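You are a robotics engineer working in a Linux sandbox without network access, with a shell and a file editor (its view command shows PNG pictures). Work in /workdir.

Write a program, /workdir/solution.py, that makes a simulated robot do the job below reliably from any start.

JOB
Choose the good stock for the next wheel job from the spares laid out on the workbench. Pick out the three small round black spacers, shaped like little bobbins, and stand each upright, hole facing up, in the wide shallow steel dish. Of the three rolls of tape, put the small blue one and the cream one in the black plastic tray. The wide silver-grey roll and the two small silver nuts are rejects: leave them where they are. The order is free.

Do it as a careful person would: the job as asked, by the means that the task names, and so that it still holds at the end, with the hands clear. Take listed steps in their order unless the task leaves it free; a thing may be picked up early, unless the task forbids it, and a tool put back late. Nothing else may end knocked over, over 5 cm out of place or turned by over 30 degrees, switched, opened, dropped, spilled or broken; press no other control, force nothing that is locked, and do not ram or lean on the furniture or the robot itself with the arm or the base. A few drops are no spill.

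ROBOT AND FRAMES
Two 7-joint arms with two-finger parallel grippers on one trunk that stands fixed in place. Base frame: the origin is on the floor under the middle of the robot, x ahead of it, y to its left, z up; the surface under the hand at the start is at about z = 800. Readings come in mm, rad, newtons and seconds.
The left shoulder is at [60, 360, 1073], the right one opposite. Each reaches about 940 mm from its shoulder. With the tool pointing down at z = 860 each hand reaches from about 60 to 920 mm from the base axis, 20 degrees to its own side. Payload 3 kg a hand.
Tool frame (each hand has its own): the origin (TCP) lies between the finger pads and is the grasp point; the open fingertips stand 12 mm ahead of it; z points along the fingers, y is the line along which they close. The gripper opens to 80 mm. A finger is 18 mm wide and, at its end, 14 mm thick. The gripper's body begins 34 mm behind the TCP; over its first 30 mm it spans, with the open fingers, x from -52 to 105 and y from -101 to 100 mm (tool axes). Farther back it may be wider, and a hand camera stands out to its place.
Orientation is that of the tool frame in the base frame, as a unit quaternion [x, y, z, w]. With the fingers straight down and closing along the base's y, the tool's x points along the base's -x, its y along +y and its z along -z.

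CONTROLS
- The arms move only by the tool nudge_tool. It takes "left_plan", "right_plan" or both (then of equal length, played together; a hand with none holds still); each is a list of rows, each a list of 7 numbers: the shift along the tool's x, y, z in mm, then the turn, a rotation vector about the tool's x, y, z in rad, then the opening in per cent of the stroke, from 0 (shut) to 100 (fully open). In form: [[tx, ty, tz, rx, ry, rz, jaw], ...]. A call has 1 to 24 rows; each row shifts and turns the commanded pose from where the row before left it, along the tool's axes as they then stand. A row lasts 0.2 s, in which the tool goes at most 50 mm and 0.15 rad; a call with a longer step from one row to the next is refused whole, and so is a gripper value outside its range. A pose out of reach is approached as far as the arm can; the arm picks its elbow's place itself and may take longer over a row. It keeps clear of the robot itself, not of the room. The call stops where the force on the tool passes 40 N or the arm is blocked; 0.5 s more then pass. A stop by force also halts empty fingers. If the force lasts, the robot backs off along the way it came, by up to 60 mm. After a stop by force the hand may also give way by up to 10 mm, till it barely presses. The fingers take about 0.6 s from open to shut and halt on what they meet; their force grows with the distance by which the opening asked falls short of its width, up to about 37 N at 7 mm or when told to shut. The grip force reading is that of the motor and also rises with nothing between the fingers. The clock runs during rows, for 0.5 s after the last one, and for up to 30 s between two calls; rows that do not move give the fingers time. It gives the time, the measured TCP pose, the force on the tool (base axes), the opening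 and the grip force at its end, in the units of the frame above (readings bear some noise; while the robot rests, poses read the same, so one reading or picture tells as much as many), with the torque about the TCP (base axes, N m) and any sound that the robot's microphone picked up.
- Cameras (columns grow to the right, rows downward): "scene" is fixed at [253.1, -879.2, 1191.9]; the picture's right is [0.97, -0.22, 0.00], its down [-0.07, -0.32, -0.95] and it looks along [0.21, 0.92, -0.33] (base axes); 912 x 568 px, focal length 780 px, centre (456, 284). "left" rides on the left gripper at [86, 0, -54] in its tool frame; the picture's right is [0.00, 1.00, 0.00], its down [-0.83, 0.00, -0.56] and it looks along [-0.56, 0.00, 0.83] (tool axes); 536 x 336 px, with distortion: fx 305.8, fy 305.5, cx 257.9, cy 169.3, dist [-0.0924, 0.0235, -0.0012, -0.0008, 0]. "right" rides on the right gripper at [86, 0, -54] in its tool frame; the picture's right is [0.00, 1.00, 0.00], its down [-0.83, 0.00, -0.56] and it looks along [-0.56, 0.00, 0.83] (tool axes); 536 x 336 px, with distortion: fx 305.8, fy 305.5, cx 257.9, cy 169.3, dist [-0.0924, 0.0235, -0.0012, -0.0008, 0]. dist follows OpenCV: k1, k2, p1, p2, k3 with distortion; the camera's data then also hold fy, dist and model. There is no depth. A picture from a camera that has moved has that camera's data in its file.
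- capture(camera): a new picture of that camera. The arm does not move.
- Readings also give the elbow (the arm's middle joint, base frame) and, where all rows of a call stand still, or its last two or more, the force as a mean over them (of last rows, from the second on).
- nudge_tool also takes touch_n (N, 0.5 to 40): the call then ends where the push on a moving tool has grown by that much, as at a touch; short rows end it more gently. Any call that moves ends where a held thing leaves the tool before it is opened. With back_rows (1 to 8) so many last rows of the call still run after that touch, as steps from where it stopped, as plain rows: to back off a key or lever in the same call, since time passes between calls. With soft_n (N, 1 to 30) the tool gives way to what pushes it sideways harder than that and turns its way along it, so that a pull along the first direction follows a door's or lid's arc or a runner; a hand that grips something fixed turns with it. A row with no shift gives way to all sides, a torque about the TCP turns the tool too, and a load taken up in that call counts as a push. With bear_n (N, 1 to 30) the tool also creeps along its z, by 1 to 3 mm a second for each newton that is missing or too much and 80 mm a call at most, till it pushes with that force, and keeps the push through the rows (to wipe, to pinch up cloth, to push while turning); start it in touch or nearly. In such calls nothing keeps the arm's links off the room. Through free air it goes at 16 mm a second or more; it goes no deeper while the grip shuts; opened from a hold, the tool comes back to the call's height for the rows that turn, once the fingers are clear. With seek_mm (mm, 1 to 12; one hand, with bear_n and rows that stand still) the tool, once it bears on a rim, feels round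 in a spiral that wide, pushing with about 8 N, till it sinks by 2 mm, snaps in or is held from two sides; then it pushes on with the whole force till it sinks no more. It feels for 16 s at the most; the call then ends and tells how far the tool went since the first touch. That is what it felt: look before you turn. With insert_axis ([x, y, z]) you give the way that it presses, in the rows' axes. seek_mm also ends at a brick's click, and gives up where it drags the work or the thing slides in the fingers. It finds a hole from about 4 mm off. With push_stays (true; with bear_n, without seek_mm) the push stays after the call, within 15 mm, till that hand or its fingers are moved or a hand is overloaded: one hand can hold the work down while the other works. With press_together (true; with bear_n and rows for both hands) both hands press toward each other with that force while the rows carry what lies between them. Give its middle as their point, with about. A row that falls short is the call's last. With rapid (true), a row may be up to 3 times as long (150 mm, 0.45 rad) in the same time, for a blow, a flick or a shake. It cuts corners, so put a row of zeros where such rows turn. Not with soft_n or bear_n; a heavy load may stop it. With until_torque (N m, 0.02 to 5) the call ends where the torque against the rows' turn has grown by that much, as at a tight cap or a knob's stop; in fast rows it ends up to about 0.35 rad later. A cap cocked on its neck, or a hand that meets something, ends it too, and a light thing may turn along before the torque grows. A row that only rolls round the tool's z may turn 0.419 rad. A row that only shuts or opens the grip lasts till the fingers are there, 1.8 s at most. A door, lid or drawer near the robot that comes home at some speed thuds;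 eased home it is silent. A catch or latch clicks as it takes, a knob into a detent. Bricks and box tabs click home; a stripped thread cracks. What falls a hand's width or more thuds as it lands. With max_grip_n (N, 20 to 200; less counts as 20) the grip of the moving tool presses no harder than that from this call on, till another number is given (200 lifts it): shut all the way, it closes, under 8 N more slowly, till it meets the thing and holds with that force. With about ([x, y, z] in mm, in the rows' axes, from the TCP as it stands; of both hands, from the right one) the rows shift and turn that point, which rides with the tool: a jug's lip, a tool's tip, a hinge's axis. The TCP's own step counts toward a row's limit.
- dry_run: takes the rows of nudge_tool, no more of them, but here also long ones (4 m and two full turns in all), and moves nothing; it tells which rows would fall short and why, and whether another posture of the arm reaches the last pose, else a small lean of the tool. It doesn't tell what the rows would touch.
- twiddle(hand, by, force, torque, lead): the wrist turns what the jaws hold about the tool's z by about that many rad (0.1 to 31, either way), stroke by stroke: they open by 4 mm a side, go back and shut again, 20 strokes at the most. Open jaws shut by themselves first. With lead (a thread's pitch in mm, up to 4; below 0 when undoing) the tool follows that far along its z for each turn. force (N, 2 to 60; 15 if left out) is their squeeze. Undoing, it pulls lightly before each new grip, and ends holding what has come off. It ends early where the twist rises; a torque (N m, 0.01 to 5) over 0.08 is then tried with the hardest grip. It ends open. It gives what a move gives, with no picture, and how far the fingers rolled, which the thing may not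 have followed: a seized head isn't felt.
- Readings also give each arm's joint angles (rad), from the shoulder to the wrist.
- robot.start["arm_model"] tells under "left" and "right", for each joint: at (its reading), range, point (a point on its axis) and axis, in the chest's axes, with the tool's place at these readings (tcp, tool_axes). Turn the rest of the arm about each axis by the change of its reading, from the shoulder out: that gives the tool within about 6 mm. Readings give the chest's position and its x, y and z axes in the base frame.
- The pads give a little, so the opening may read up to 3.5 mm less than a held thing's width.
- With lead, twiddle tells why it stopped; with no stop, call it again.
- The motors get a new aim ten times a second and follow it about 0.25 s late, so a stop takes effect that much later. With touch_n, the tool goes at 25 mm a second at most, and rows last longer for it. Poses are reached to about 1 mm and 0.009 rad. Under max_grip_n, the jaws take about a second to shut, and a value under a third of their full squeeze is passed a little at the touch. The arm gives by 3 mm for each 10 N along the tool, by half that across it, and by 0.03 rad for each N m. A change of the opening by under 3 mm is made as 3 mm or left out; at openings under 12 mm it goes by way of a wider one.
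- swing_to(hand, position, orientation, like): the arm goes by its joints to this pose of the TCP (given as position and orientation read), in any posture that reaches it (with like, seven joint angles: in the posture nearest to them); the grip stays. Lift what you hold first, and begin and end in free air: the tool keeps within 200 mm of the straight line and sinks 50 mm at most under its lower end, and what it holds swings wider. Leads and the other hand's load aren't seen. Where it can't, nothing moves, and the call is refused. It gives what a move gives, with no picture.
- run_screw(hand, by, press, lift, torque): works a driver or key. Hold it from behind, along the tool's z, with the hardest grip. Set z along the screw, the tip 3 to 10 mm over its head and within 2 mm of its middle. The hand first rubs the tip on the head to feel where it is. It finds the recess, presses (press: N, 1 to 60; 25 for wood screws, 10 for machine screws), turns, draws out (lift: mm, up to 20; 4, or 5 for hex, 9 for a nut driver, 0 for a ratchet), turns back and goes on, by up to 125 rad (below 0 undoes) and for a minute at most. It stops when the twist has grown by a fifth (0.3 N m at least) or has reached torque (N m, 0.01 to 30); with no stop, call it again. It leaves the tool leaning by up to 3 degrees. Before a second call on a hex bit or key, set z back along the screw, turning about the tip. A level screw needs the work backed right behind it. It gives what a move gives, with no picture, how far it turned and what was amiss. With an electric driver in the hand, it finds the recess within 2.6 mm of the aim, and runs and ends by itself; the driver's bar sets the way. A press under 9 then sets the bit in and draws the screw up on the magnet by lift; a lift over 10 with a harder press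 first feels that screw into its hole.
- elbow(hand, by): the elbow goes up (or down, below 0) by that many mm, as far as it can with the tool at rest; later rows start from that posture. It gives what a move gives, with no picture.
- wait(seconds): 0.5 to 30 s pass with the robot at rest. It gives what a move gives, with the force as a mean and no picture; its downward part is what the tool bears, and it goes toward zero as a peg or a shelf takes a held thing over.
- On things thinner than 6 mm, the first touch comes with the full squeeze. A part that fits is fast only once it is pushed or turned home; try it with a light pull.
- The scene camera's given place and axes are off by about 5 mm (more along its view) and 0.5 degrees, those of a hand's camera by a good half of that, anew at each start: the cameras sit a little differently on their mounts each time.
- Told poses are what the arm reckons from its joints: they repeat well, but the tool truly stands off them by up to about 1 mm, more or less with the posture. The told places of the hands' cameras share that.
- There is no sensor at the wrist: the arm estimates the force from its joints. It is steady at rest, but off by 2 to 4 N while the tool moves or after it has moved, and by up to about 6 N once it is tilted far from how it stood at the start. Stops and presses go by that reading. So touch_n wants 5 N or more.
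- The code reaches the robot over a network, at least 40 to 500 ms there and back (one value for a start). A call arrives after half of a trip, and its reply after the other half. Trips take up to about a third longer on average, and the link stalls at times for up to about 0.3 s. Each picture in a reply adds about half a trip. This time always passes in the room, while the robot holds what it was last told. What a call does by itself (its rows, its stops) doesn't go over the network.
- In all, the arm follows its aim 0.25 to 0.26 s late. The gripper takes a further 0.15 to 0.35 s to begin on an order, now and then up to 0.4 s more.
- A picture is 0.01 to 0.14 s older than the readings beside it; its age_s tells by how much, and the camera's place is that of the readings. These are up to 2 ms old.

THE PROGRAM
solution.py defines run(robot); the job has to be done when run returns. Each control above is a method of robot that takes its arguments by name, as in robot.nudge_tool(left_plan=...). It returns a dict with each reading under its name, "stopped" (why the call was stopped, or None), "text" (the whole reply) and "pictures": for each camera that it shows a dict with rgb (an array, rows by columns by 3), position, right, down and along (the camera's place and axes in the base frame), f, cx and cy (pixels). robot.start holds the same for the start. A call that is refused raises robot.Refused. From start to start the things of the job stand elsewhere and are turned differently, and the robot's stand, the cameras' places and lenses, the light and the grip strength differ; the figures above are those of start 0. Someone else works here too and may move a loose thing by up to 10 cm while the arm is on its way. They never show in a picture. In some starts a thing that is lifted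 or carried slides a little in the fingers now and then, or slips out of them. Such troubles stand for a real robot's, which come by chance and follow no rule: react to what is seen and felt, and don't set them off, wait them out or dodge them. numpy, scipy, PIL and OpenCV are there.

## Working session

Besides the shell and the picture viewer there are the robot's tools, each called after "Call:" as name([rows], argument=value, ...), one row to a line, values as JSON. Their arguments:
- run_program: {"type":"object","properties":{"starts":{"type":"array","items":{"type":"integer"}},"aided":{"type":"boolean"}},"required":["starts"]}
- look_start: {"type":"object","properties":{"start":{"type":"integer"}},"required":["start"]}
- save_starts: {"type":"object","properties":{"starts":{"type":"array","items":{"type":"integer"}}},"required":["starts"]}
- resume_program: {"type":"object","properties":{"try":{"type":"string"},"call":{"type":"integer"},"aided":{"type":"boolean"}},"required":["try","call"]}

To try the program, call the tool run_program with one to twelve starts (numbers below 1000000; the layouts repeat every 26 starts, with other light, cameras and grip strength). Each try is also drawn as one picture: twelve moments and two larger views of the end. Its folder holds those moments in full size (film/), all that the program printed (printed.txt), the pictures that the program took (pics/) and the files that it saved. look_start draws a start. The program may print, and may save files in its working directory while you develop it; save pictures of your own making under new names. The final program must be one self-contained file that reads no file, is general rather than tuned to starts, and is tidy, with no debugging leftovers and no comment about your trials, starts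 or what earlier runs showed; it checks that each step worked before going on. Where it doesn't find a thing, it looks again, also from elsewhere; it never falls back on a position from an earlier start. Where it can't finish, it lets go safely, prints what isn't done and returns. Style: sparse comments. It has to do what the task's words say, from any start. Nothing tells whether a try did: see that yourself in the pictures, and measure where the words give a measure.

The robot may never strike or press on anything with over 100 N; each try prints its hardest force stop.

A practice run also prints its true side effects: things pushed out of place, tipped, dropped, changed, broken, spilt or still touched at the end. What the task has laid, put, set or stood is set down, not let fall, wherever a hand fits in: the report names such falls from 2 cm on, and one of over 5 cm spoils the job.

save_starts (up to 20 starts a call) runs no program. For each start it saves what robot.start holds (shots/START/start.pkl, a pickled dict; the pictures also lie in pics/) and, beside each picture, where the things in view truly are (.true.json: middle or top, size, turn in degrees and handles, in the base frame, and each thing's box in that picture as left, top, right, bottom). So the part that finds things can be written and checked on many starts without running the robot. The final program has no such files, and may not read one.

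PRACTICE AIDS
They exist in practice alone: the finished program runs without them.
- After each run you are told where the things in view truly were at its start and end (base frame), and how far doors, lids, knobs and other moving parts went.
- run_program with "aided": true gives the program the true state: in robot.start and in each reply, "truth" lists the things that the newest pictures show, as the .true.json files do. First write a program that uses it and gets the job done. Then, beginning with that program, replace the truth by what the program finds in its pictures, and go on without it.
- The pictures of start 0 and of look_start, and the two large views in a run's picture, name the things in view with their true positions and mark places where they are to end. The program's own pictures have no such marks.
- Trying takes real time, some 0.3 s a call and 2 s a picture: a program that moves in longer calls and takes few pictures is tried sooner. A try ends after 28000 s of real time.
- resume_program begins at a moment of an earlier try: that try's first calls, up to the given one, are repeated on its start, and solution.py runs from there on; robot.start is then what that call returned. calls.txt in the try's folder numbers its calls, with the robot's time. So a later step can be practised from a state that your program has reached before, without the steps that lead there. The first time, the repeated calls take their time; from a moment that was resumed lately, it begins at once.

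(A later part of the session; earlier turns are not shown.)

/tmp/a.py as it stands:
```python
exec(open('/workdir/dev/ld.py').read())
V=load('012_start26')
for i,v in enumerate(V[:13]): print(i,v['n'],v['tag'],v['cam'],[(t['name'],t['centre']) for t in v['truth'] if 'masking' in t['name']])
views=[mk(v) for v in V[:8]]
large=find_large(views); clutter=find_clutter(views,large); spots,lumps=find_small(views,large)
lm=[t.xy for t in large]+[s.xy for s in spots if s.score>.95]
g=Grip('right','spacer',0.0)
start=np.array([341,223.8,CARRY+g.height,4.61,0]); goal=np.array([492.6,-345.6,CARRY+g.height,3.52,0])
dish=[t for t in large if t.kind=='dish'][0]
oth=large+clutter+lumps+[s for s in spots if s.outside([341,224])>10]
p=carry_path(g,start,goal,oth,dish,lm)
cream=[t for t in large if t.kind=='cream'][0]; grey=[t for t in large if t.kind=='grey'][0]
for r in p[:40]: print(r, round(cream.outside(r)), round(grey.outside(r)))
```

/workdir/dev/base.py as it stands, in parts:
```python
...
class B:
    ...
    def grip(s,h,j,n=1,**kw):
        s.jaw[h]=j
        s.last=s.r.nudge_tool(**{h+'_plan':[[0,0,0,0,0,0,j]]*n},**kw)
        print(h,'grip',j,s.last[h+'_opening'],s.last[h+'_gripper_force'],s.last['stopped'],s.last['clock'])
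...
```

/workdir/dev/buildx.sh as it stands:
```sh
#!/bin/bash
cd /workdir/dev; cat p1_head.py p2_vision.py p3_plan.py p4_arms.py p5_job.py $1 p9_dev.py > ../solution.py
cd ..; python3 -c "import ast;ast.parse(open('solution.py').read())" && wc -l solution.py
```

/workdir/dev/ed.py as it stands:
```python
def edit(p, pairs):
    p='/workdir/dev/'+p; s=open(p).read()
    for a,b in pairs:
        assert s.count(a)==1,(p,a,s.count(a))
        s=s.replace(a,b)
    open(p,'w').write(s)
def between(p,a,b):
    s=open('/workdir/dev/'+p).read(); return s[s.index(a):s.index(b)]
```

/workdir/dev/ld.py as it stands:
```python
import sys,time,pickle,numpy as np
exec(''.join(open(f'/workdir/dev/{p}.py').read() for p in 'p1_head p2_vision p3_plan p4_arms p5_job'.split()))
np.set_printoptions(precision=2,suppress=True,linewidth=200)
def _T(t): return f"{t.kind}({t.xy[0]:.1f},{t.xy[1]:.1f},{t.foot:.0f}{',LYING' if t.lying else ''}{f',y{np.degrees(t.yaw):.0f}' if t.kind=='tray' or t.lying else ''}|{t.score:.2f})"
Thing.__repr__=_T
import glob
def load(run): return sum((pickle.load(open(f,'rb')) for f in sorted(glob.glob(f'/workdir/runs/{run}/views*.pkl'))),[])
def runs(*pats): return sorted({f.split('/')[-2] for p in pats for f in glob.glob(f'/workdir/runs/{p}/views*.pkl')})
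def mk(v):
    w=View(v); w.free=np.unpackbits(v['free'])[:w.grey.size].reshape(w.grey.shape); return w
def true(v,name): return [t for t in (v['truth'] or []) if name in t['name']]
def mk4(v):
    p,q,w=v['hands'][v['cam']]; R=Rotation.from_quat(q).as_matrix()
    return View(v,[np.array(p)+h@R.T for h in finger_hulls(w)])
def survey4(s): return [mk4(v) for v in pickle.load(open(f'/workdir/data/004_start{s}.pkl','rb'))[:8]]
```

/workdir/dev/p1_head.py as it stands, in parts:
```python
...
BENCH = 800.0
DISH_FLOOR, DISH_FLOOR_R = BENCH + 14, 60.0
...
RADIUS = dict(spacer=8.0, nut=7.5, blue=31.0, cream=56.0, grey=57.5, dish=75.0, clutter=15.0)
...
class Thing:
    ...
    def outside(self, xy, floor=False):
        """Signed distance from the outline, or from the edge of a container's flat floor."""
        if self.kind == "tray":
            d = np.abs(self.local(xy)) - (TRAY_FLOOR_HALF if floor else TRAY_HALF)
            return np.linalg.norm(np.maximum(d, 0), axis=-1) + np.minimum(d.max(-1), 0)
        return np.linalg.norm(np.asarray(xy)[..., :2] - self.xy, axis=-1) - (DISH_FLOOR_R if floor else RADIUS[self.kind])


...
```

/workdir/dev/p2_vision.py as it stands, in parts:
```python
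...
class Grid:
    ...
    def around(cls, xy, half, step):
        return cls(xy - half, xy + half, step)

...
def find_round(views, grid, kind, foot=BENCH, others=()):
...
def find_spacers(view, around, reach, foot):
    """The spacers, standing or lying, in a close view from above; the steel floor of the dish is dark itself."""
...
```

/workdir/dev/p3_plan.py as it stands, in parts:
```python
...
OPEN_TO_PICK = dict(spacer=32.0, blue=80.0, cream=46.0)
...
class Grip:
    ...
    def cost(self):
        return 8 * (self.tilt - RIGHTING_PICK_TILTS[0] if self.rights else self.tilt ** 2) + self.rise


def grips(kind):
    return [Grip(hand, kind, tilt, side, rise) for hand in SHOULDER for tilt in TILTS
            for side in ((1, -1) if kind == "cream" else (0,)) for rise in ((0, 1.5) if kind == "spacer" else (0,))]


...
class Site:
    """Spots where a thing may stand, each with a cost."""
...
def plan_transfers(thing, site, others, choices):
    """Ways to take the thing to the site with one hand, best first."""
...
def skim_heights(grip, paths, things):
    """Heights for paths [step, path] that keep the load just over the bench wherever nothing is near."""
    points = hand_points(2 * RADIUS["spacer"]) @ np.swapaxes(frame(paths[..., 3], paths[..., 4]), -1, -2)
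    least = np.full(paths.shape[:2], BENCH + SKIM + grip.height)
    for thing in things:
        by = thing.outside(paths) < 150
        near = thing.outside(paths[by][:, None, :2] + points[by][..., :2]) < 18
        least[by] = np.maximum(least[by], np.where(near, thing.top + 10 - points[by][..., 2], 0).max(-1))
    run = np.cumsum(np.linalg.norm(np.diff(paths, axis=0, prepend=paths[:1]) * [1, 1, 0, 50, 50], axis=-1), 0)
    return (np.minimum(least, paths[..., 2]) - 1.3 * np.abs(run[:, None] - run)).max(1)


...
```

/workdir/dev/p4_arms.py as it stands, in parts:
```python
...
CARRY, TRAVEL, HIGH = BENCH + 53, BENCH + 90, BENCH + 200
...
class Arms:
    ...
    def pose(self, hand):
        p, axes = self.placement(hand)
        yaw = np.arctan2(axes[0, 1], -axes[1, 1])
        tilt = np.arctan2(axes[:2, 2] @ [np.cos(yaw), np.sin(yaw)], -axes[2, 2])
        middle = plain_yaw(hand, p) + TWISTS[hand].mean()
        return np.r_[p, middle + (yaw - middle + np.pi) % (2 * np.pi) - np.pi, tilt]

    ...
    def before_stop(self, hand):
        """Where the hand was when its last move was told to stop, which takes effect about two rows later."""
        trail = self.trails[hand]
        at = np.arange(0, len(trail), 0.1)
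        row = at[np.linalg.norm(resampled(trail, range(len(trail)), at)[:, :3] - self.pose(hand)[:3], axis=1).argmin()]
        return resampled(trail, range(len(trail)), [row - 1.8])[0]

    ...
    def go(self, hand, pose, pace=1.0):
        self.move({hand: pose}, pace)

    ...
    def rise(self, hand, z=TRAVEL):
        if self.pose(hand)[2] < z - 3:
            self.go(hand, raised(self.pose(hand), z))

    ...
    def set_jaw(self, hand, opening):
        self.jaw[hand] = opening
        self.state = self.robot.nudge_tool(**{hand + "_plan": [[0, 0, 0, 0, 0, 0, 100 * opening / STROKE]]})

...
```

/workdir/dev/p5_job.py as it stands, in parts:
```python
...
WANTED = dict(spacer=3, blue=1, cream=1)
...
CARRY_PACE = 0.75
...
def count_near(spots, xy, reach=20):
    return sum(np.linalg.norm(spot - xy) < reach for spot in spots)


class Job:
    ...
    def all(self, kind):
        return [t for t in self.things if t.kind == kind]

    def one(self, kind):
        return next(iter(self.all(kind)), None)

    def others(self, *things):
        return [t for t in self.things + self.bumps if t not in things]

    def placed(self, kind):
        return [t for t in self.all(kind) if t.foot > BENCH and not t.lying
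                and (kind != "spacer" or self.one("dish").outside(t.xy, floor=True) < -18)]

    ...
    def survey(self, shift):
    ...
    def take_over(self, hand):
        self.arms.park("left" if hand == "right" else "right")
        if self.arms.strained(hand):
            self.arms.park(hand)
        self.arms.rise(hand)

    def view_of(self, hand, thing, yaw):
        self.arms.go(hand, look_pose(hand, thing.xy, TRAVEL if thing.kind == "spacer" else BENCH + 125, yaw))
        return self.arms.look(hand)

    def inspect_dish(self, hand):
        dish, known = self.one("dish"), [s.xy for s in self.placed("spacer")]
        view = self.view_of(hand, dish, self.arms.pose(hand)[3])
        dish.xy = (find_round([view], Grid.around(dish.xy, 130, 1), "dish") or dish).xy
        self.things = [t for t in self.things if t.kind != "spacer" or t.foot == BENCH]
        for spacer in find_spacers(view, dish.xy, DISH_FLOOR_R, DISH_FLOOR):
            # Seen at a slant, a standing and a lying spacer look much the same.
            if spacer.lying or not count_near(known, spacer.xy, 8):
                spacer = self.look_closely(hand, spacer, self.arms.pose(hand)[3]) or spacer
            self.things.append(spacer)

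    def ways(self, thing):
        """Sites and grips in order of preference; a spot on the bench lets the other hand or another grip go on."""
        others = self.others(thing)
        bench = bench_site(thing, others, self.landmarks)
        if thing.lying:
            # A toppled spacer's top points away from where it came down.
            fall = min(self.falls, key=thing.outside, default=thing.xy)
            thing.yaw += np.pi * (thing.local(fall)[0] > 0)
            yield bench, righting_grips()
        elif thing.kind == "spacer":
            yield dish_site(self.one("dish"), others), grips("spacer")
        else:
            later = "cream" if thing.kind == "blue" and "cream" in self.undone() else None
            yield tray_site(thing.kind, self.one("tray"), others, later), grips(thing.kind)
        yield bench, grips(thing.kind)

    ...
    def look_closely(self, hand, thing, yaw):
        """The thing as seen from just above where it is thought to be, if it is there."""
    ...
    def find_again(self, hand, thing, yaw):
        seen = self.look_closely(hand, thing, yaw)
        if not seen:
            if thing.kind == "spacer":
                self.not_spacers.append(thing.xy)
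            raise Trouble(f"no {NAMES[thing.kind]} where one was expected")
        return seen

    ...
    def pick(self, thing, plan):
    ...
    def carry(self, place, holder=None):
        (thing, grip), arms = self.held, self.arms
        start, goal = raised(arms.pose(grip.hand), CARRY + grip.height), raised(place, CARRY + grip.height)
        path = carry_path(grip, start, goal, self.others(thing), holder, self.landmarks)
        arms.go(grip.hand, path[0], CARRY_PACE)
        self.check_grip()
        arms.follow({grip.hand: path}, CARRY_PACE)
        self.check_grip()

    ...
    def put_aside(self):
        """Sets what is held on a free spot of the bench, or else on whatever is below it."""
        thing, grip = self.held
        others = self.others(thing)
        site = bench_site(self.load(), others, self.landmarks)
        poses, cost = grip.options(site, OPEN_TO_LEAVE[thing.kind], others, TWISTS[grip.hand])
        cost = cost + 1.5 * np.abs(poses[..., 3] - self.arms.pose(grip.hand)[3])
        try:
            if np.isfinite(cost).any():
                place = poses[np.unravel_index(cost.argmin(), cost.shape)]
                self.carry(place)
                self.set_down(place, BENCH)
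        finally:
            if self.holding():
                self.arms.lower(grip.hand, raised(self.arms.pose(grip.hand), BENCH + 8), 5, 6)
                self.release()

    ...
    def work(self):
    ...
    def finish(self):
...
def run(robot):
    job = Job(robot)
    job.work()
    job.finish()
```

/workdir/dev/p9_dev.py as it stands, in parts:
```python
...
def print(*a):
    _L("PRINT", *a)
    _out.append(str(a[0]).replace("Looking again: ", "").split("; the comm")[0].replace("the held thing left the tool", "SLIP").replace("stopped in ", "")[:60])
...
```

```bash
cd /workdir && grep -n -B14 -A22 "did not meet" runs/012_start9/log.txt | cut -c1-230; grep -n "TRUE parts dish\|TRUE hub" runs/012_start9/log.txt
```

```text
86-DISH dish(883.0,-395.2,800|0.60) [spacer(852.5,-392.4,814|0.83), spacer(886.3,-375.4,814|0.83)]
87-SURVEY [cream(388.7,164.1,800|0.75), grey(583.1,-172.3,800|0.68), dish(883.0,-395.2,800|0.60), blue(676.7,-6.2,800|0.84), tray(793.5,396.5,800,y142|0.81), spacer(791.2,28.6,800|1.10), spacer(584.1,24.0,800|0.66), spacer(852.5,-
88-  #82 dry every row is in reach
89-PLAN spacer(791.2,28.6,800|1.10) right tilt20 side0 rise0 rightsFalse c3.0 [791.25  28.63 816.15   6.77   0.35] [ 883.02 -419.25  830.15    6.21    0.35] dish(883.0,-395.2,800|0.60)
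90-  #83 t165.4 r n20 [752.4, 7.9, 889.0] w32.0 F[0.8, 0.2, 0.2] Q[-0.1  1.   0.8  1.3 -0.9  0.9 -2.7]  
91-LOOK spacer(791.2,28.6,800|1.10) -> spacer(787.5,31.9,800|0.87)
92-  #85 t167.6 r n4 [787.6, 32.4, 875.0] w32.0 F[0.6, -0.2, 0.5] Q[ 0.   1.2  0.8  1.1 -0.9  0.8 -2.8]  
93-  #86 t170.5 r n6 [788.2, 31.3, 824.6] w32.0 F[0.8, -0.4, -0.9] Q[ 0.1  1.2  0.7  1.1 -1.   0.8 -2.7] 8 
94-  #87 t171.9 r n3 [787.6, 31.6, 815.4] w32.0 F[0.8, 0.0, 0.7] Q[ 0.1  1.2  0.7  1.1 -1.   0.7 -2.7] 8 
95-  #88 t173.3 r n1 [787.6, 31.7, 815.7] w14.3 F[1.0, 0.1, 0.8] Q[ 0.1  1.2  0.7  1.1 -1.   0.7 -2.7]  
96-  #89 t174.8 r n3 [787.4, 32.0, 828.5] w14.3 F[0.8, -0.3, -0.4] Q[ 0.   1.2  0.7  1.1 -0.9  0.8 -2.7]  
97-  #90 t180.5 r n24 [883.2, -419.4, 866.1] w14.3 F[0.2, -0.4, -0.8] Q[-0.5  1.1  0.7  1.1 -0.8  0.8 -2.8]  
98-  #91 t182.4 r n3 [882.9, -418.7, 839.3] w14.0 F[1.3, -0.3, 2.2] Q[-0.5  1.2  0.7  1.1 -0.8  0.7 -2.8] 6 
99-  #92 t184.3 r n14 [882.8, -418.8, 838.9] w14.3 F[0.5, 0.4, -0.5] Q[-0.5  1.2  0.7  1.1 -0.8  0.7 -2.8] 5 stopped in row 5 (right hand): the force on the tool changed by as much as was asked; the commanded pose now lies on the 
100:PRINT Looking again: the spacer did not meet the surface where it should
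101-  #93 t185.3 r n1 [882.8, -419.0, 838.9] w14.0 F[0.5, 0.3, -0.3] Q[-0.5  1.2  0.7  1.1 -0.8  0.7 -2.8]  
102-  #94 t187.1 r n4 [882.6, -419.1, 865.9] w14.0 F[0.8, -0.2, 0.2] Q[-0.5  1.1  0.7  1.2 -0.8  0.8 -2.8]  
103-  #95 t191.5 r n18 [805.2, -78.3, 827.0] w14.0 F[1.3, 0.1, -0.6] Q[-0.   1.1  0.6  1.3 -1.   0.7 -2.2]  
104-  #96 t195.9 r n18 [550.9, 126.7, 827.6] w14.0 F[0.6, 0.3, -0.6] Q[ 0.3  0.8  0.6  1.7 -1.1  0.7 -1.5]  
105-  #97 t196.9 r n1 [550.8, 124.6, 823.1] w14.0 F[0.4, 1.2, 0.0] Q[ 0.3  0.8  0.6  1.7 -1.1  0.7 -1.5] 6 
106-  #98 t199.5 r n12 [550.2, 124.6, 816.6] w14.0 F[0.5, -0.2, 0.9] Q[ 0.3  0.8  0.6  1.7 -1.1  0.7 -1.5] 5 stopped in row 9 (right hand): the force on the tool changed by as much as was asked; the commanded pose now lies on the 
107-  #99 t201.2 r n7 [550.4, 124.9, 816.5] w14.0 F[-0.4, -0.6, -0.7] Q[ 0.3  0.8  0.6  1.7 -1.1  0.7 -1.5] 5 stopped in row 4 (right hand): the force on the tool changed by as much as was asked; the commanded pose now lies on the
108-  #100 t202.6 r n1 [549.8, 124.6, 816.5] w23.1 F[-0.3, -0.5, -0.7] Q[ 0.3  0.8  0.6  1.7 -1.1  0.7 -1.5]  
109-  #101 t204.4 r n5 [550.3, 124.3, 889.6] w23.1 F[0.2, -0.1, -1.0] Q[ 0.3  0.7  0.6  1.8 -1.   0.8 -1.6]  
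110-  #102 t206.4 r n6 [550.1, 125.3, 1000.2] w23.1 F[0.4, -1.1, -0.1] Q[ 0.2  0.5  0.7  1.7 -0.8  0.9 -1.8]  
111-  #103 t211.7 r n22 [428.7, -187.3, 1090.4] w23.1 F[0.7, 0.7, 0.0] Q[-0.1 -0.4  0.6  2.4  0.1  1.2 -0.9]  
112-  #104 t216.9 r n22 [308.7, -500.1, 1179.0] w23.1 F[0.2, -0.2, -0.2] Q[-0.7 -0.9  0.1  2.5  0.1  1.5 -0.1]  
113-  #105 t220.9 l n16 [430.4, 400.0, 1159.9] w0.0 F[0.5, 0.9, -1.6] Q[-0.2 -0.3  0.1  2.1 -0.   1.8 -0.1] r n16 [430.1, -100.1, 1159.9] w0.0 F[0.4, -1.2, 1.2] Q[-0.5 -0.2  0.9  1.9  0.3  1.7  0.4]  
114-   TRUE hub spacer (552.0, 125.0, 805.0) 0
115-   TRUE hub spacer (871.0, -423.0, 819.0) 0
116-  #108 t225.1 l n12 [430.9, 99.5, 1159.4] w0.0 F[1.1, -0.8, -0.7] Q[ 0.1 -0.1  0.4  1.9  0.2  1.7  0.5] r n12 [429.5, -399.8, 1160.6] w0.0 F[-0.2, 0.4, -0.4] Q[-0.7 -0.3  0.5  2.1  0.1  1.8 -0.2]  
117-  #111 t228.7 l n9 [640.1, 100.5, 1160.6] w0.0 F[0.7, 0.2, -0.1] Q[ 0.1  0.4  0.4  1.4 -0.1  1.6  0.5] r n9 [639.4, -401.5, 1160.8] w0.0 F[1.6, 0.8, -0.5] Q[-0.6  0.2  0.6  1.6 -0.1  1.5  0. ]  
118-  #114 t232.9 l n12 [641.0, 400.2, 1160.6] w0.0 F[-0.3, 0.1, 0.0] Q[-0.2  0.2  0.2  1.6 -0.   1.5 -0.1] r n12 [638.2, -99.9, 1159.2] w0.0 F[0.2, -0.1, -0.4] Q[-0.2  0.4  0.8  1.4 -0.2  1.6  0.6]  
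119-  #117 t241.3 l n14 [309.5, 500.3, 1180.0] w0.0 F[0.4, -0.1, 0.3] Q[-0.4 -0.9 -0.   2.5 -0.   1.5  0. ]  
120-  #118 t244.7 r n13 [754.5, -227.4, 1041.8] w0.0 F[0.1, 0.0, 0.7] Q[-0.2  0.8  0.7  1.1 -0.6  1.6 -0.6]  
121-  #119 t248.2 r n13 [867.7, -356.7, 926.1] w0.0 F[0.4, -0.1, -0.9] Q[-0.3  1.1  0.7  1.  -1.   1.2 -1.6]  
122-  #121 t250.5 r n4 [834.1, -354.8, 890.0] w0.0 F[0.9, -0.6, -0.9] Q[-0.4  1.   0.7  1.2 -1.   1.1 -1.6]  
2:   TRUE hub spacer (536.0, 152.0, 805.0) 0
3:   TRUE hub spacer (778.0, -89.0, 805.0) 0
4:   TRUE hub spacer (828.0, -139.0, 805.0) 0
12:   TRUE parts dish (884.0, -399.0, 821.0) 0
37:   TRUE hub spacer (854.0, -395.0, 819.0) 0
55:   TRUE hub spacer (887.0, -378.0, 819.0) 0
74:   TRUE hub spacer (791.0, 33.0, 805.0) 0
84:   TRUE hub spacer (872.0, -422.0, 819.0) 0
114:   TRUE hub spacer (552.0, 125.0, 805.0) 0
115:   TRUE hub spacer (871.0, -423.0, 819.0) 0
145:   TRUE hub spacer (890.0, -376.0, 819.0) 0
```

```bash
cd /workdir && sed -n '66,87p;122,150p' runs/012_start9/log.txt | cut -c1-200; python3 - <<'E'
exec(open('/workdir/dev/ld.py').read())
V=load('012_start9')
for i,v in enumerate(V):
    if v['tag']!='survey': print(i,v['n'],v['tag'],v['pose'],[t['centre'] for t in true(v,'spacer')])
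E
```

```text
  #57 t110.7 r n19 [813.6, -20.1, 829.4] w0.0 F[0.9, 1.4, -0.6] Q[ 0.3  1.2  0.3  0.9 -0.7  1.  -1.9]  stopped in row 16 (right hand): the held thing left the tool; the commanded pose is now the measu
PRINT Looking again: stopped in row 16 (right hand): the held thing left the tool; the commanded pose is now the measured one
PRINT fall [799.6   15.16 828.15   5.82   0.35]
  #58 t112.3 r n4 [813.9, -20.9, 890.5] w0.0 F[-0.6, 0.5, -0.5] Q[ 0.3  1.1  0.3  0.9 -0.7  1.  -1.9]  
  #59 t114.3 r n6 [801.8, -25.9, 1000.1] w0.0 F[1.2, 0.8, -0.3] Q[ 0.3  0.9  0.4  1.  -0.6  1.2 -1.9]  
  #60 t119.2 r n20 [556.3, -262.2, 1089.4] w0.0 F[1.1, -0.4, -0.4] Q[ 0.  -0.1  0.2  2.1 -0.1  1.2 -0.8]  
  #61 t124.0 r n20 [309.2, -499.5, 1180.7] w0.0 F[1.2, -0.2, 0.4] Q[-0.5 -0.9 -0.   2.5 -0.   1.5  0. ]  
  #62 t128.0 l n16 [430.0, 399.9, 1159.9] w0.0 F[0.3, 0.0, -0.2] Q[-0.1 -0.3 -0.   2.1 -0.   1.8 -0.1] r n16 [429.4, -100.3, 1160.9] w0.0 F[-1.4, -1.0, 2.1] Q[-0.1 -0.1  0.6  1.9  0.3  1.7  0.4]  
   TRUE hub spacer (791.0, 33.0, 805.0) 0
  #65 t132.2 l n12 [430.2, 99.8, 1158.6] w0.0 F[-0.3, 0.2, -1.1] Q[ 0.2 -0.1  0.3  1.9  0.2  1.7  0.5] r n12 [430.9, -399.7, 1159.8] w0.0 F[0.7, -0.3, -0.6] Q[-0.3 -0.3  0.2  2.1  0.   1.8 -0.1]  
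  #68 t135.8 l n9 [639.5, 99.7, 1160.9] w0.0 F[-0.6, -0.2, 0.3] Q[ 0.2  0.3  0.3  1.4 -0.   1.6  0.5] r n9 [640.2, -398.8, 1159.7] w0.0 F[-0.1, 0.8, 1.1] Q[-0.3  0.2  0.3  1.6 -0.   1.5 -0. ]  
  #71 t140.0 l n12 [640.6, 400.2, 1159.1] w0.0 F[0.1, -1.6, 0.2] Q[-0.1  0.2  0.1  1.6 -0.   1.5 -0.1] r n12 [638.9, -99.6, 1159.8] w0.0 F[0.4, -0.8, -0.8] Q[ 0.1  0.4  0.4  1.4 -0.1  1.6  0.5]  
  #74 t148.1 l n14 [309.7, 500.0, 1179.3] w0.0 F[0.0, -0.4, -0.7] Q[-0.4 -0.9 -0.1  2.5 -0.1  1.5  0.1]  
  #75 t151.5 r n13 [753.1, -228.0, 1041.4] w0.0 F[0.5, 0.4, -0.1] Q[-0.   0.7  0.5  1.1 -0.4  1.6 -0.6]  
  #76 t155.0 r n13 [866.8, -356.9, 925.9] w0.0 F[1.1, 0.8, -0.7] Q[-0.2  1.   0.4  1.  -0.8  1.2 -1.7]  
  #78 t157.4 r n4 [834.1, -354.8, 889.7] w0.0 F[0.2, -0.6, -0.6] Q[-0.3  0.9  0.5  1.2 -0.8  1.  -1.7]  
LOOK spacer(853.9,-392.5,814|0.88) -> spacer(852.5,-392.4,814|0.83)
  #80 t159.6 r n4 [861.4, -331.1, 890.2] w0.0 F[0.7, 0.3, -0.7] Q[-0.2  1.   0.5  1.1 -0.8  1.1 -1.6]  
   TRUE hub spacer (872.0, -422.0, 819.0) 0
LOOK spacer(886.3,-375.4,814|0.83) -> None
DISH dish(883.0,-395.2,800|0.60) [spacer(852.5,-392.4,814|0.83), spacer(886.3,-375.4,814|0.83)]
SURVEY [cream(388.7,164.1,800|0.75), grey(583.1,-172.3,800|0.68), dish(883.0,-395.2,800|0.60), blue(676.7,-6.2,800|0.84), tray(793.5,396.5,800,y142|0.81), spacer(791.2,28.6,800|1.10), spacer(584.1,24.
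  #121 t250.5 r n4 [834.1, -354.8, 890.0] w0.0 F[0.9, -0.6, -0.9] Q[-0.4  1.   0.7  1.2 -1.   1.1 -1.6]  
LOOK spacer(853.8,-392.5,814|0.87) -> spacer(852.5,-392.2,814|0.82)
  #123 t252.7 r n4 [852.0, -380.7, 889.6] w0.0 F[1.0, -0.4, -0.5] Q[-0.4  1.1  0.7  1.1 -0.9  1.2 -1.6]  
LOOK spacer(871.2,-419.6,814|0.82) -> spacer(870.4,-420.2,814|0.87)
DISH dish(883.0,-395.2,800|0.62) [spacer(852.5,-392.2,814|0.82), spacer(870.4,-420.2,814|0.87)]
SURVEY [cream(388.7,164.0,800|0.72), grey(583.1,-172.1,800|0.68), dish(883.0,-395.2,800|0.62), blue(676.7,-6.0,800|0.83), tray(793.4,396.4,800,y142|0.81), spacer(553.1,121.5,800|1.10), spacer(852.5,-3
  #125 dry every row is in reach
PLAN spacer(553.1,121.5,800|1.10) right tilt20 side0 rise0 rightsFalse c2.8 [553.09 121.55 816.15   6.01   0.35] [ 886.95 -375.22  830.15    6.09    0.35] dish(883.0,-395.2,800|0.62)
  #126 t259.2 r n23 [512.1, 131.9, 890.3] w32.0 F[0.3, 0.0, -1.2] Q[ 0.1  0.8  1.   1.8 -1.1  1.  -1.4]  
LOOK spacer(553.1,121.5,800|1.10) -> spacer(549.2,125.9,800|0.89)
  #128 t261.4 r n4 [548.7, 126.3, 874.6] w32.0 F[0.4, -0.4, -0.2] Q[ 0.1  0.9  0.9  1.7 -1.2  1.  -1.4]  
  #129 t264.2 r n6 [549.7, 126.0, 824.1] w32.0 F[0.7, -0.4, -0.4] Q[ 0.1  0.9  0.8  1.7 -1.3  1.  -1.3] 8 
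  #130 t265.7 r n3 [549.0, 126.9, 816.5] w32.0 F[0.6, -0.9, 0.2] Q[ 0.2  1.   0.8  1.7 -1.3  1.  -1.3] 8 
  #131 t267.1 r n1 [549.1, 126.8, 816.7] w14.0 F[0.6, -0.8, 0.7] Q[ 0.2  1.   0.8  1.7 -1.3  1.  -1.3]  
  #132 t268.6 r n3 [549.0, 126.6, 827.5] w14.0 F[0.4, -0.5, -1.5] Q[ 0.1  0.9  0.8  1.7 -1.3  1.  -1.3]  
  #133 t272.9 r n17 [801.5, -55.8, 829.2] w14.0 F[0.8, 0.3, -0.3] Q[-0.1  1.2  0.8  1.2 -1.2  0.9 -2. ]  
  #134 t277.1 r n17 [886.1, -375.6, 865.1] w13.8 F[1.6, 0.3, -1.5] Q[-0.5  1.2  0.8  1.1 -1.1  0.9 -2.5]  
  #135 t279.0 r n3 [886.6, -375.5, 837.6] w13.8 F[0.4, -0.4, -1.0] Q[-0.5  1.2  0.8  1.1 -1.1  0.8 -2.5] 6 
  #136 t281.3 r n13 [886.4, -374.9, 832.9] w13.8 F[0.6, 0.5, -0.2] Q[-0.5  1.2  0.8  1.1 -1.1  0.8 -2.5] 5 stopped in row 8 (right hand): the force on the tool changed by as much as was asked; the com
  #137 t283.0 r n9 [886.4, -375.0, 832.9] w13.8 F[0.5, 0.4, -0.1] Q[-0.5  1.2  0.8  1.1 -1.1  0.8 -2.5] 5 stopped in row 4 (right hand): the force on the tool changed by as much as was asked; the comm
  #138 t284.4 r n1 [886.4, -375.0, 832.9] w22.9 F[0.7, 0.3, -0.4] Q[-0.5  1.2  0.8  1.1 -1.1  0.8 -2.5]  
  #139 t286.0 r n4 [886.9, -375.2, 889.8] w22.9 F[0.5, -0.7, -1.5] Q[-0.5  1.2  0.8  1.1 -1.   0.9 -2.5]  
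  #140 t287.8 r n4 [846.1, -387.1, 925.2] w22.9 F[0.7, 0.2, -1.9] Q[-0.6  1.   0.9  1.3 -1.   1.  -2.5]  
   TRUE hub spacer (890.0, -376.0, 819.0) 0
DISH dish(879.9,-397.0,800|0.62) [spacer(851.7,-393.9,814|0.89), spacer(886.8,-374.9,814|0.85), spacer(868.9,-420.8,814|0.84)]
  #142 t291.6 r n5 [846.5, -387.3, 999.9] w22.9 F[1.2, -0.3, -1.3] Q[-0.6  0.9  1.   1.2 -0.9  1.1 -2.6]  
  #143 t296.6 r n21 [579.0, -443.6, 1090.1] w22.9 F[0.5, -0.9, -1.0] Q[-1.2 -0.1  1.1  2.1 -0.   1.1 -1.4]  
  #144 t301.6 r n21 [309.8, -498.6, 1179.5] w22.9 F[1.7, -0.2, 0.3] Q[-1.3 -1.1  0.5  2.5  0.4  1.6 -0.5]  
  #145 dry every row is in reach
8 16 inspect_dish [ 867.7  -356.6   925.2     5.19    0.35] [[536.0, 152.0, 805.0], [778.0, -89.0, 805.0], [828.0, -139.0, 805.0]]
9 19 look_closely [ 739.8  -106.4   888.8     6.64    0.26] [[536.0, 152.0, 805.0], [778.0, -89.0, 805.0], [828.0, -139.0, 805.0]]
10 32 inspect_dish [ 845.1  -393.5   923.8     6.24    0.25] [[536.0, 152.0, 805.0], [854.0, -395.0, 819.0], [828.0, -139.0, 805.0]]
11 35 look_closely [ 789.2  -154.6   890.2     6.56    0.27] [[536.0, 152.0, 805.0], [854.0, -395.0, 819.0], [828.0, -139.0, 805.0]]
12 48 inspect_dish [ 841.9  -396.3   925.1     6.23    0.27] [[536.0, 152.0, 805.0], [854.0, -395.0, 819.0], [887.0, -378.0, 819.0]]
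13 51 look_closely [492.8  151.1  890.1    6.23   0.26] [[536.0, 152.0, 805.0], [854.0, -395.0, 819.0], [887.0, -378.0, 819.0]]
22 77 inspect_dish [ 866.8  -356.9   925.9     5.18    0.35] [[791.0, 33.0, 805.0], [854.0, -395.0, 819.0], [887.0, -378.0, 819.0]]
23 79 look_closely [ 834.1  -354.8   889.7     5.2     0.27] [[791.0, 33.0, 805.0], [854.0, -395.0, 819.0], [887.0, -378.0, 819.0]]
24 81 look_closely [ 861.4  -331.1   890.2     5.21    0.35] [[791.0, 33.0, 805.0], [854.0, -395.0, 819.0], [872.0, -422.0, 819.0]]
25 84 look_closely [752.4    7.9  889.     6.77   0.26] [[791.0, 33.0, 805.0], [854.0, -395.0, 819.0], [872.0, -422.0, 819.0]]
34 120 inspect_dish [ 867.7  -356.7   926.1     5.19    0.35] [[552.0, 125.0, 805.0], [854.0, -395.0, 819.0], [871.0, -423.0, 819.0]]
35 122 look_closely [ 834.1  -354.8   890.      5.2     0.27] [[552.0, 125.0, 805.0], [854.0, -395.0, 819.0], [871.0, -423.0, 819.0]]
36 124 look_closely [ 852.   -380.7   889.6     5.16    0.26] [[552.0, 125.0, 805.0], [854.0, -395.0, 819.0], [871.0, -423.0, 819.0]]
37 127 look_closely [512.1  131.9  890.3    6.01   0.26] [[552.0, 125.0, 805.0], [854.0, -395.0, 819.0], [871.0, -423.0, 819.0]]
38 141 inspect_dish [ 846.1  -387.1   925.2     6.06    0.26] [[890.0, -376.0, 819.0], [854.0, -395.0, 819.0], [871.0, -423.0, 819.0]]
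39 148 look_closely [696.4  -16.7  923.8    2.61   0.14] [[890.0, -376.0, 819.0], [854.0, -395.0, 819.0], [871.0, -423.0, 819.0]]
40 161 look_closely [827.8  353.8  924.6    3.13  -0.  ] [[890.0, -376.0, 819.0], [854.0, -395.0, 819.0], [871.0, -423.0, 819.0]]
41 164 look_closely [421.4  144.5  927.8    2.61   0.26] [[890.0, -376.0, 819.0], [854.0, -395.0, 819.0], [871.0, -423.0, 819.0]]
50 189 inspect_dish [ 866.5  -356.3   926.      5.19    0.35] [[890.0, -376.0, 819.0], [854.0, -395.0, 819.0], [871.0, -423.0, 819.0]]
51 191 look_closely [ 834.   -355.    889.5     5.2     0.26] [[890.0, -376.0, 819.0], [854.0, -395.0, 819.0], [871.0, -423.0, 819.0]]
52 193 look_closely [ 864.1  -329.6   890.6     5.22    0.35] [[890.0, -376.0, 819.0], [854.0, -395.0, 819.0], [871.0, -423.0, 819.0]]
53 195 look_closely [ 853.1  -382.2   889.7     5.16    0.26] [[890.0, -376.0, 819.0], [854.0, -395.0, 819.0], [871.0, -423.0, 819.0]]
54 201 look_closely [420.9  150.7  922.9    2.61   0.27] [[890.0, -376.0, 819.0], [854.0, -395.0, 819.0], [871.0, -423.0, 819.0]]
55 215 look_closely [819.7  462.   924.7    3.28  -0.  ] [[890.0, -376.0, 819.0], [854.0, -395.0, 819.0], [871.0, -423.0, 819.0]]
64 233 inspect_dish [ 867.8  -356.9   925.8     5.19    0.35] [[890.0, -376.0, 819.0], [854.0, -395.0, 819.0], [871.0, -423.0, 819.0]]
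65 235 look_closely [ 833.5  -354.4   889.6     5.2     0.26] [[890.0, -376.0, 819.0], [854.0, -395.0, 819.0], [871.0, -423.0, 819.0]]
66 237 look_closely [ 864.9  -329.3   890.2     5.22    0.35] [[890.0, -376.0, 819.0], [854.0, -395.0, 819.0], [871.0, -423.0, 819.0]]
67 239 look_closely [ 853.   -381.5   889.      5.17    0.26] [[890.0, -376.0, 819.0], [854.0, -395.0, 819.0], [871.0, -423.0, 819.0]]
```

```bash
cd /workdir && for r in runs/00[6-9]* runs/01*; do grep -A14 "left the tool" $r/log.txt | grep -E "^  #.*left the tool|PRINT fall|TRUE hub" | cut -c1-110 | sed "s#^#$(basename $r) #"; done
```

```text
006_start0   #237 t490.3 r n16 [513.6, -278.6, 872.0] w0.0 F[-0.4, -1.0, 2.1]  stopped in row 12 (right hand): the held t
006_start0    TRUE hub spacer (457.0, -174.0, 807.0) 90
006_start0    TRUE hub spacer (449.0, -223.0, 805.0) 0
007_start0   #26 t54.4 r n4 [527.1, -319.1, 839.6] w0.0 F[-0.3, -1.3, 3.5] 6 stopped in row 4 (right hand): the held thin
007_start0    TRUE hub spacer (530.0, -317.0, 819.0) 0
007_start1   #25 t55.0 r n17 [666.0, -12.1, 868.8] w0.0 F[0.1, 0.7, -1.7]  stopped in row 5 (right hand): the held thing 
007_start1    TRUE hub spacer (642.0, 23.0, 805.0) 0
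007_start1   #56 t136.1 r n19 [847.9, -267.8, 867.4] w0.0 F[0.0, 0.0, -3.6]  stopped in row 13 (right hand): the held thi
007_start1    TRUE hub spacer (834.0, -240.0, 807.0) 90
007_start1   #85 t209.1 r n19 [679.1, -143.3, 869.6] w0.0 F[-0.9, -0.6, -2.5]  stopped in row 16 (right hand): the held t
007_start1    TRUE hub spacer (670.0, -124.0, 805.0) 0
009_start1   #111 t259.5 l n5 [618.7, -297.0, 874.5] w42.9 F[0.0, -0.9, -1.2] Q[ 0.6  1.1  0.4  1.1 -0.6  0.5 -2.9]  stop
009_start5   #102 t201.4 l n5 [556.2, -189.6, 868.3] w36.2 F[-0.8, -0.5, 0.4] Q[ 0.4  0.9  0.6  1.3 -0.6  1.1  0.1]  stop
009_start5   #154 t299.7 l n5 [325.5, 124.2, 870.4] w0.0 F[0.7, 1.0, 0.2] Q[-0.1 -0.2  0.9  2.9  0.4  0.4 -0.1]  stopped 
009_start6   #102 t240.8 l n5 [745.1, -56.2, 869.4] w32.5 F[2.0, -1.0, 1.3] Q[ 0.3  1.   0.3  1.1 -0.4  1.  -2.6]  stoppe
009_start6   #154 t375.6 l n23 [583.7, 139.5, 870.9] w0.0 F[0.1, -0.2, 1.3] Q[ 0.3  0.4  0.1  2.2 -0.1  0.6  0. ]  stoppe
009_start7   #24 t42.7 r n16 [611.4, 70.7, 832.8] w0.0 F[-0.1, -0.8, 2.1] Q[ 0.4  0.8  0.3  1.6 -0.3  0.8 -0.4]  stopped 
009_start7    TRUE hub spacer (595.0, 103.0, 805.0) 0
009_start7   #130 t235.4 r n5 [853.5, -102.4, 872.5] w51.0 F[-1.4, -1.3, 0.0] Q[-0.1  1.2  0.7  1.1 -0.8  0.8 -2.8]  stop
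009_start7   #160 t297.0 l n5 [353.3, 47.9, 869.5] w0.0 F[-1.2, 1.3, -2.0] Q[ 0.1  0.1  0.7  2.6 -0.1  0.5  0.2]  stopped
009_start7   #207 t393.4 l n5 [350.9, 46.3, 870.5] w0.0 F[0.8, 0.3, -2.2] Q[ 0.1  0.1  0.7  2.6 -0.1  0.5  0.2]  stopped 
009_start9   #25 t52.6 r n18 [832.8, -322.6, 869.0] w0.0 F[0.6, -0.2, -0.1] Q[-0.3  1.   0.5  1.3 -0.5  0.9 -3. ]  stoppe
009_start9    TRUE hub spacer (803.0, -294.0, 807.0) 90
009_start9   #54 t118.1 r n15 [839.1, -224.9, 831.7] w0.0 F[0.0, -0.7, -0.1] Q[-0.4  1.3  1.   1.1 -1.1  1.1 -2.8]  stopp
009_start9    TRUE hub spacer (831.0, -159.0, 805.0) 0
009_start9   #511 t1095.8 r n4 [887.6, -373.3, 868.4] w0.0 F[2.8, -0.8, -0.6] Q[-0.6  1.3  1.1  1.1 -1.3  1.  -2.5]  stop
009_start9    TRUE hub spacer (892.0, -372.0, 819.0) 180
012_start28   #25 t45.4 r n16 [570.9, 61.6, 829.8] w0.0 F[1.5, -0.4, 1.0] Q[ 0.3  0.7  0.4  1.8 -0.8  0.7 -1.6]  stopped i
012_start28 PRINT fall [535.63  81.79 828.38   6.02   0.26]
012_start28    TRUE hub spacer (520.0, 85.0, 805.0) 0
012_start29   #27 t56.1 l n17 [634.0, -87.2, 828.1] w0.0 F[0.9, 2.5, 3.5] Q[ 0.4  0.8  0.3  1.7 -1.   0.5 -1.8]  stopped i
012_start29 PRINT fall [641.64 -48.43 828.48   0.09   0.43]
012_start29    TRUE hub spacer (648.0, -24.0, 805.0) 0
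012_start30   #78 t141.9 l n5 [537.6, -80.7, 868.3] w50.4 F[1.4, 2.4, 0.0] Q[ 0.4  0.6  0.4  1.8 -0.3  0.8  0.2]  stopped 
012_start30   #133 t244.7 l n13 [401.2, 206.0, 869.7] w0.0 F[0.6, 0.6, 0.2] Q[-0.2 -0.1  0.6  2.8  0.2  0.4 -0.2]  stopped
012_start9   #57 t110.7 r n19 [813.6, -20.1, 829.4] w0.0 F[0.9, 1.4, -0.6] Q[ 0.3  1.2  0.3  0.9 -0.7  1.  -1.9]  stopped
012_start9 PRINT fall [799.6   15.16 828.15   5.82   0.35]
012_start9    TRUE hub spacer (791.0, 33.0, 805.0) 0
012_start9   #169 t351.5 l n5 [409.2, 207.6, 870.1] w0.0 F[0.4, 0.0, -0.5] Q[-0.1 -0.1  0.5  2.8  0.1  0.4 -0.2]  stopped
```

```bash
cd /workdir && python3 - <<'E'
exec(open('/workdir/dev/ed.py').read())
edit('p3_plan.py',[
('''    """Heights for paths [step, path] that keep the load just over the bench wherever nothing is near."""''',
 '''    """Heights for paths [step, path] that keep the load just over the bench until something is near, and never sink."""'''),
('''    return (np.minimum(least, paths[..., 2]) - 1.3 * np.abs(run[:, None] - run)).max(1)''',
 '''    return (np.minimum(least, paths[..., 2]) - 1.3 * np.maximum(run - run[:, None], 0)).max(1)'''),
])
edit('p4_arms.py',[('[row - 1.8]','[row - 2]')])
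edit('p5_job.py',[
(between('p5_job.py','    def inspect_dish','    def ways'),
'''    def inspect_dish(self, hand):
        dish, known = self.one("dish"), [s.xy for s in self.placed("spacer")]
        for _ in range(2):
            view = self.view_of(hand, dish, self.arms.pose(hand)[3])
            dish.xy = (find_round([view], Grid.around(dish.xy, 130, 1), "dish") or dish).xy
            found = find_spacers(view, dish.xy, DISH_FLOOR_R, DISH_FLOOR)
            # Seen at a slant, a standing and a lying spacer look much the same.
            checked = [self.look_closely(hand, s, self.arms.pose(hand)[3]) if s.lying or not count_near(known, s.xy, 8) else s
                       for s in found]
            if all(checked):
                break
        self.things = [t for t in self.things if t.kind != "spacer" or t.foot == BENCH]
        self.things += [close or spacer for close, spacer in zip(checked, found)]

'''),
('''        arms.go(grip.hand, path[0], CARRY_PACE)
''','''        path[:, 2] = np.maximum(path[:, 2], arms.pose(grip.hand)[2])
        arms.go(grip.hand, path[0], CARRY_PACE)
'''),
('''                place = poses[np.unravel_index(cost.argmin(), cost.shape)]
''','''                place = poses[np.unravel_index(cost.argmin(), cost.shape)]
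                self.arms.rise(grip.hand, CARRY + grip.height)
'''),
])
E
cat dev/x_drop.py dev/buildx.sh; python3 /tmp/a.py | tail -42 | awk 'NR%4==0'
```

```text
def run(robot):
    job = Job(robot); a = job.arms
    job.survey((0, 0))
    h = "right"; dish = job.one("dish")
    sp = min((s for s in job.all("spacer") if s.score > 1), key=lambda s: dish.outside(s.xy))
    indish = np.linalg.norm(dish.xy - SHOULDER[h][:2]) < 750
    def refresh():
        job.arms.rise(h); job.view_of(h, Thing("spacer", sp.xy), a.pose(h)[3])
        t = min((t for t in robot.truth if t["name"] == "hub spacer"), key=lambda t: np.linalg.norm(t["centre"][:2] - sp.xy))
        sp.xy = np.array(t["centre"][:2], float); sp.foot = DISH_FLOOR if t["centre"][2] > 815 else BENCH; return t
    others = job.others(sp)
    spots = Grid((450, -350), (700, -100), 20).xy.reshape(-1, 2)
    mid = dish.xy if indish else spots[np.min([t.outside(spots) for t in others if t.kind != "nut" or t.score > .45], 0).argmax()]
    floor = DISH_FLOOR if indish else BENCH
    job.take_over(h); up = 0; t = refresh()
    for k, height in enumerate([36, 24] * 9 if indish else [12, 20, 28] * 8):
        try:
            g = Grip(h, "spacer", 0.26); yaw = plain_yaw(h, mid) + 1.5
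            job.pick(sp, Plan(0, g, np.r_[sp.xy, sp.foot + g.height, yaw, g.tilt], None, None))
            P = np.r_[mid, floor + height + g.height, yaw, g.tilt]
            if np.linalg.norm(sp.xy - mid) > 30:
                a.go(h, raised(a.pose(h), CARRY + g.height)); a.go(h, raised(P, CARRY + g.height))
            a.go(h, P); a.set_jaw(h, 32.); job.held = None
            sp.xy = mid.copy(); t = refresh()
            _L("DROP", height, "turned", abs(t["tilt"] - up), "moved", np.round(sp.xy - mid))
        except Trouble as e:
            _L("TROUBLE", e); sp.xy = a.pose(h)[:2]; job.held = None; a.set_jaw(h, 32); t = refresh(); _L("AFTER", t)
        for _ in range(3):
            if 45 < t["tilt"] < 135:
                try: sp.lying = True; job.transfer(sp)
                except Trouble as e: _L("TROUBLE", e); job.recover(); sp.xy = a.pose(h)[:2]
                t = refresh(); _L("RIGHTED", t["tilt"], "was", up)
        up = t["tilt"]; sp.lying = False
#!/bin/bash
cd /workdir/dev; cat p1_head.py p2_vision.py p3_plan.py p4_arms.py p5_job.py $1 p9_dev.py > ../solution.py
cd ..; python3 -c "import ast;ast.parse(open('solution.py').read())" && wc -l solution.py
[351.52 225.   833.52   4.6    0.  ] 42 60
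[391.41 227.69 847.     4.54   0.  ] 13 46
[427.81 227.02 847.     4.49   0.  ] 3 44
[460.72 222.98 847.     4.43   0.  ] 15 49
[490.13 215.56 847.     4.38   0.  ] 38 59
[516.05 204.78 847.     4.32   0.  ] 64 70
[538.48 190.63 847.     4.27   0.  ] 90 82
[557.41 173.11 847.     4.21   0.  ] 116 92
[572.85 152.22 847.     4.16   0.  ] 141 103
[584.8  127.96 847.     4.11   0.  ] 167 112
```

```bash
cd /workdir && cat > dev/x_rim.py <<'E'


def run(robot):
    del WANTED["spacer"]
    job = Job(robot); a = job.arms
    job.survey((0, 0))
    seed = int(abs(robot.start["left_position"][0] * 10 + robot.start["right_position"][1] * 7))
    rng = np.random.default_rng(seed)
    tray = job.one("tray")
    for kind in ("blue", "cream"):
        try:
            thing = job.one(kind)
            off = rng.uniform(-0.6, 0.6) * RADIUS[kind]
            line = np.linspace(thing.xy, tray.xy, 300)
            spot = line[np.abs(tray.outside(line) + 8 - off).argmin()]
            plan = plan_transfers(thing, Site(spot[None], np.zeros(1), CARRY), job.others(thing), grips(kind))[0]
            h = plan.grip.hand
            job.take_over(h); a.jaw[h] = OPEN_TO_PICK[kind]
            seen = job.find_again(h, thing, plan.pick[3]); plan.pick[:2] += seen.xy - thing.xy
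            job.pick(thing, plan); job.carry(plan.place, tray)
            a.set_jaw(h, 80. if kind == "blue" else 60.); job.held = None
            print("DROPPED %s %.0f" % (kind, off))
        except Trouble as e:
            print("x " + str(e))
        keep = dict(WANTED)
        if kind == "blue": del WANTED["cream"]
        job.work()
        WANTED.update(keep)
    job.finish()
E
bash dev/buildx.sh x_rim.py
```

```text
1178 solution.py
```

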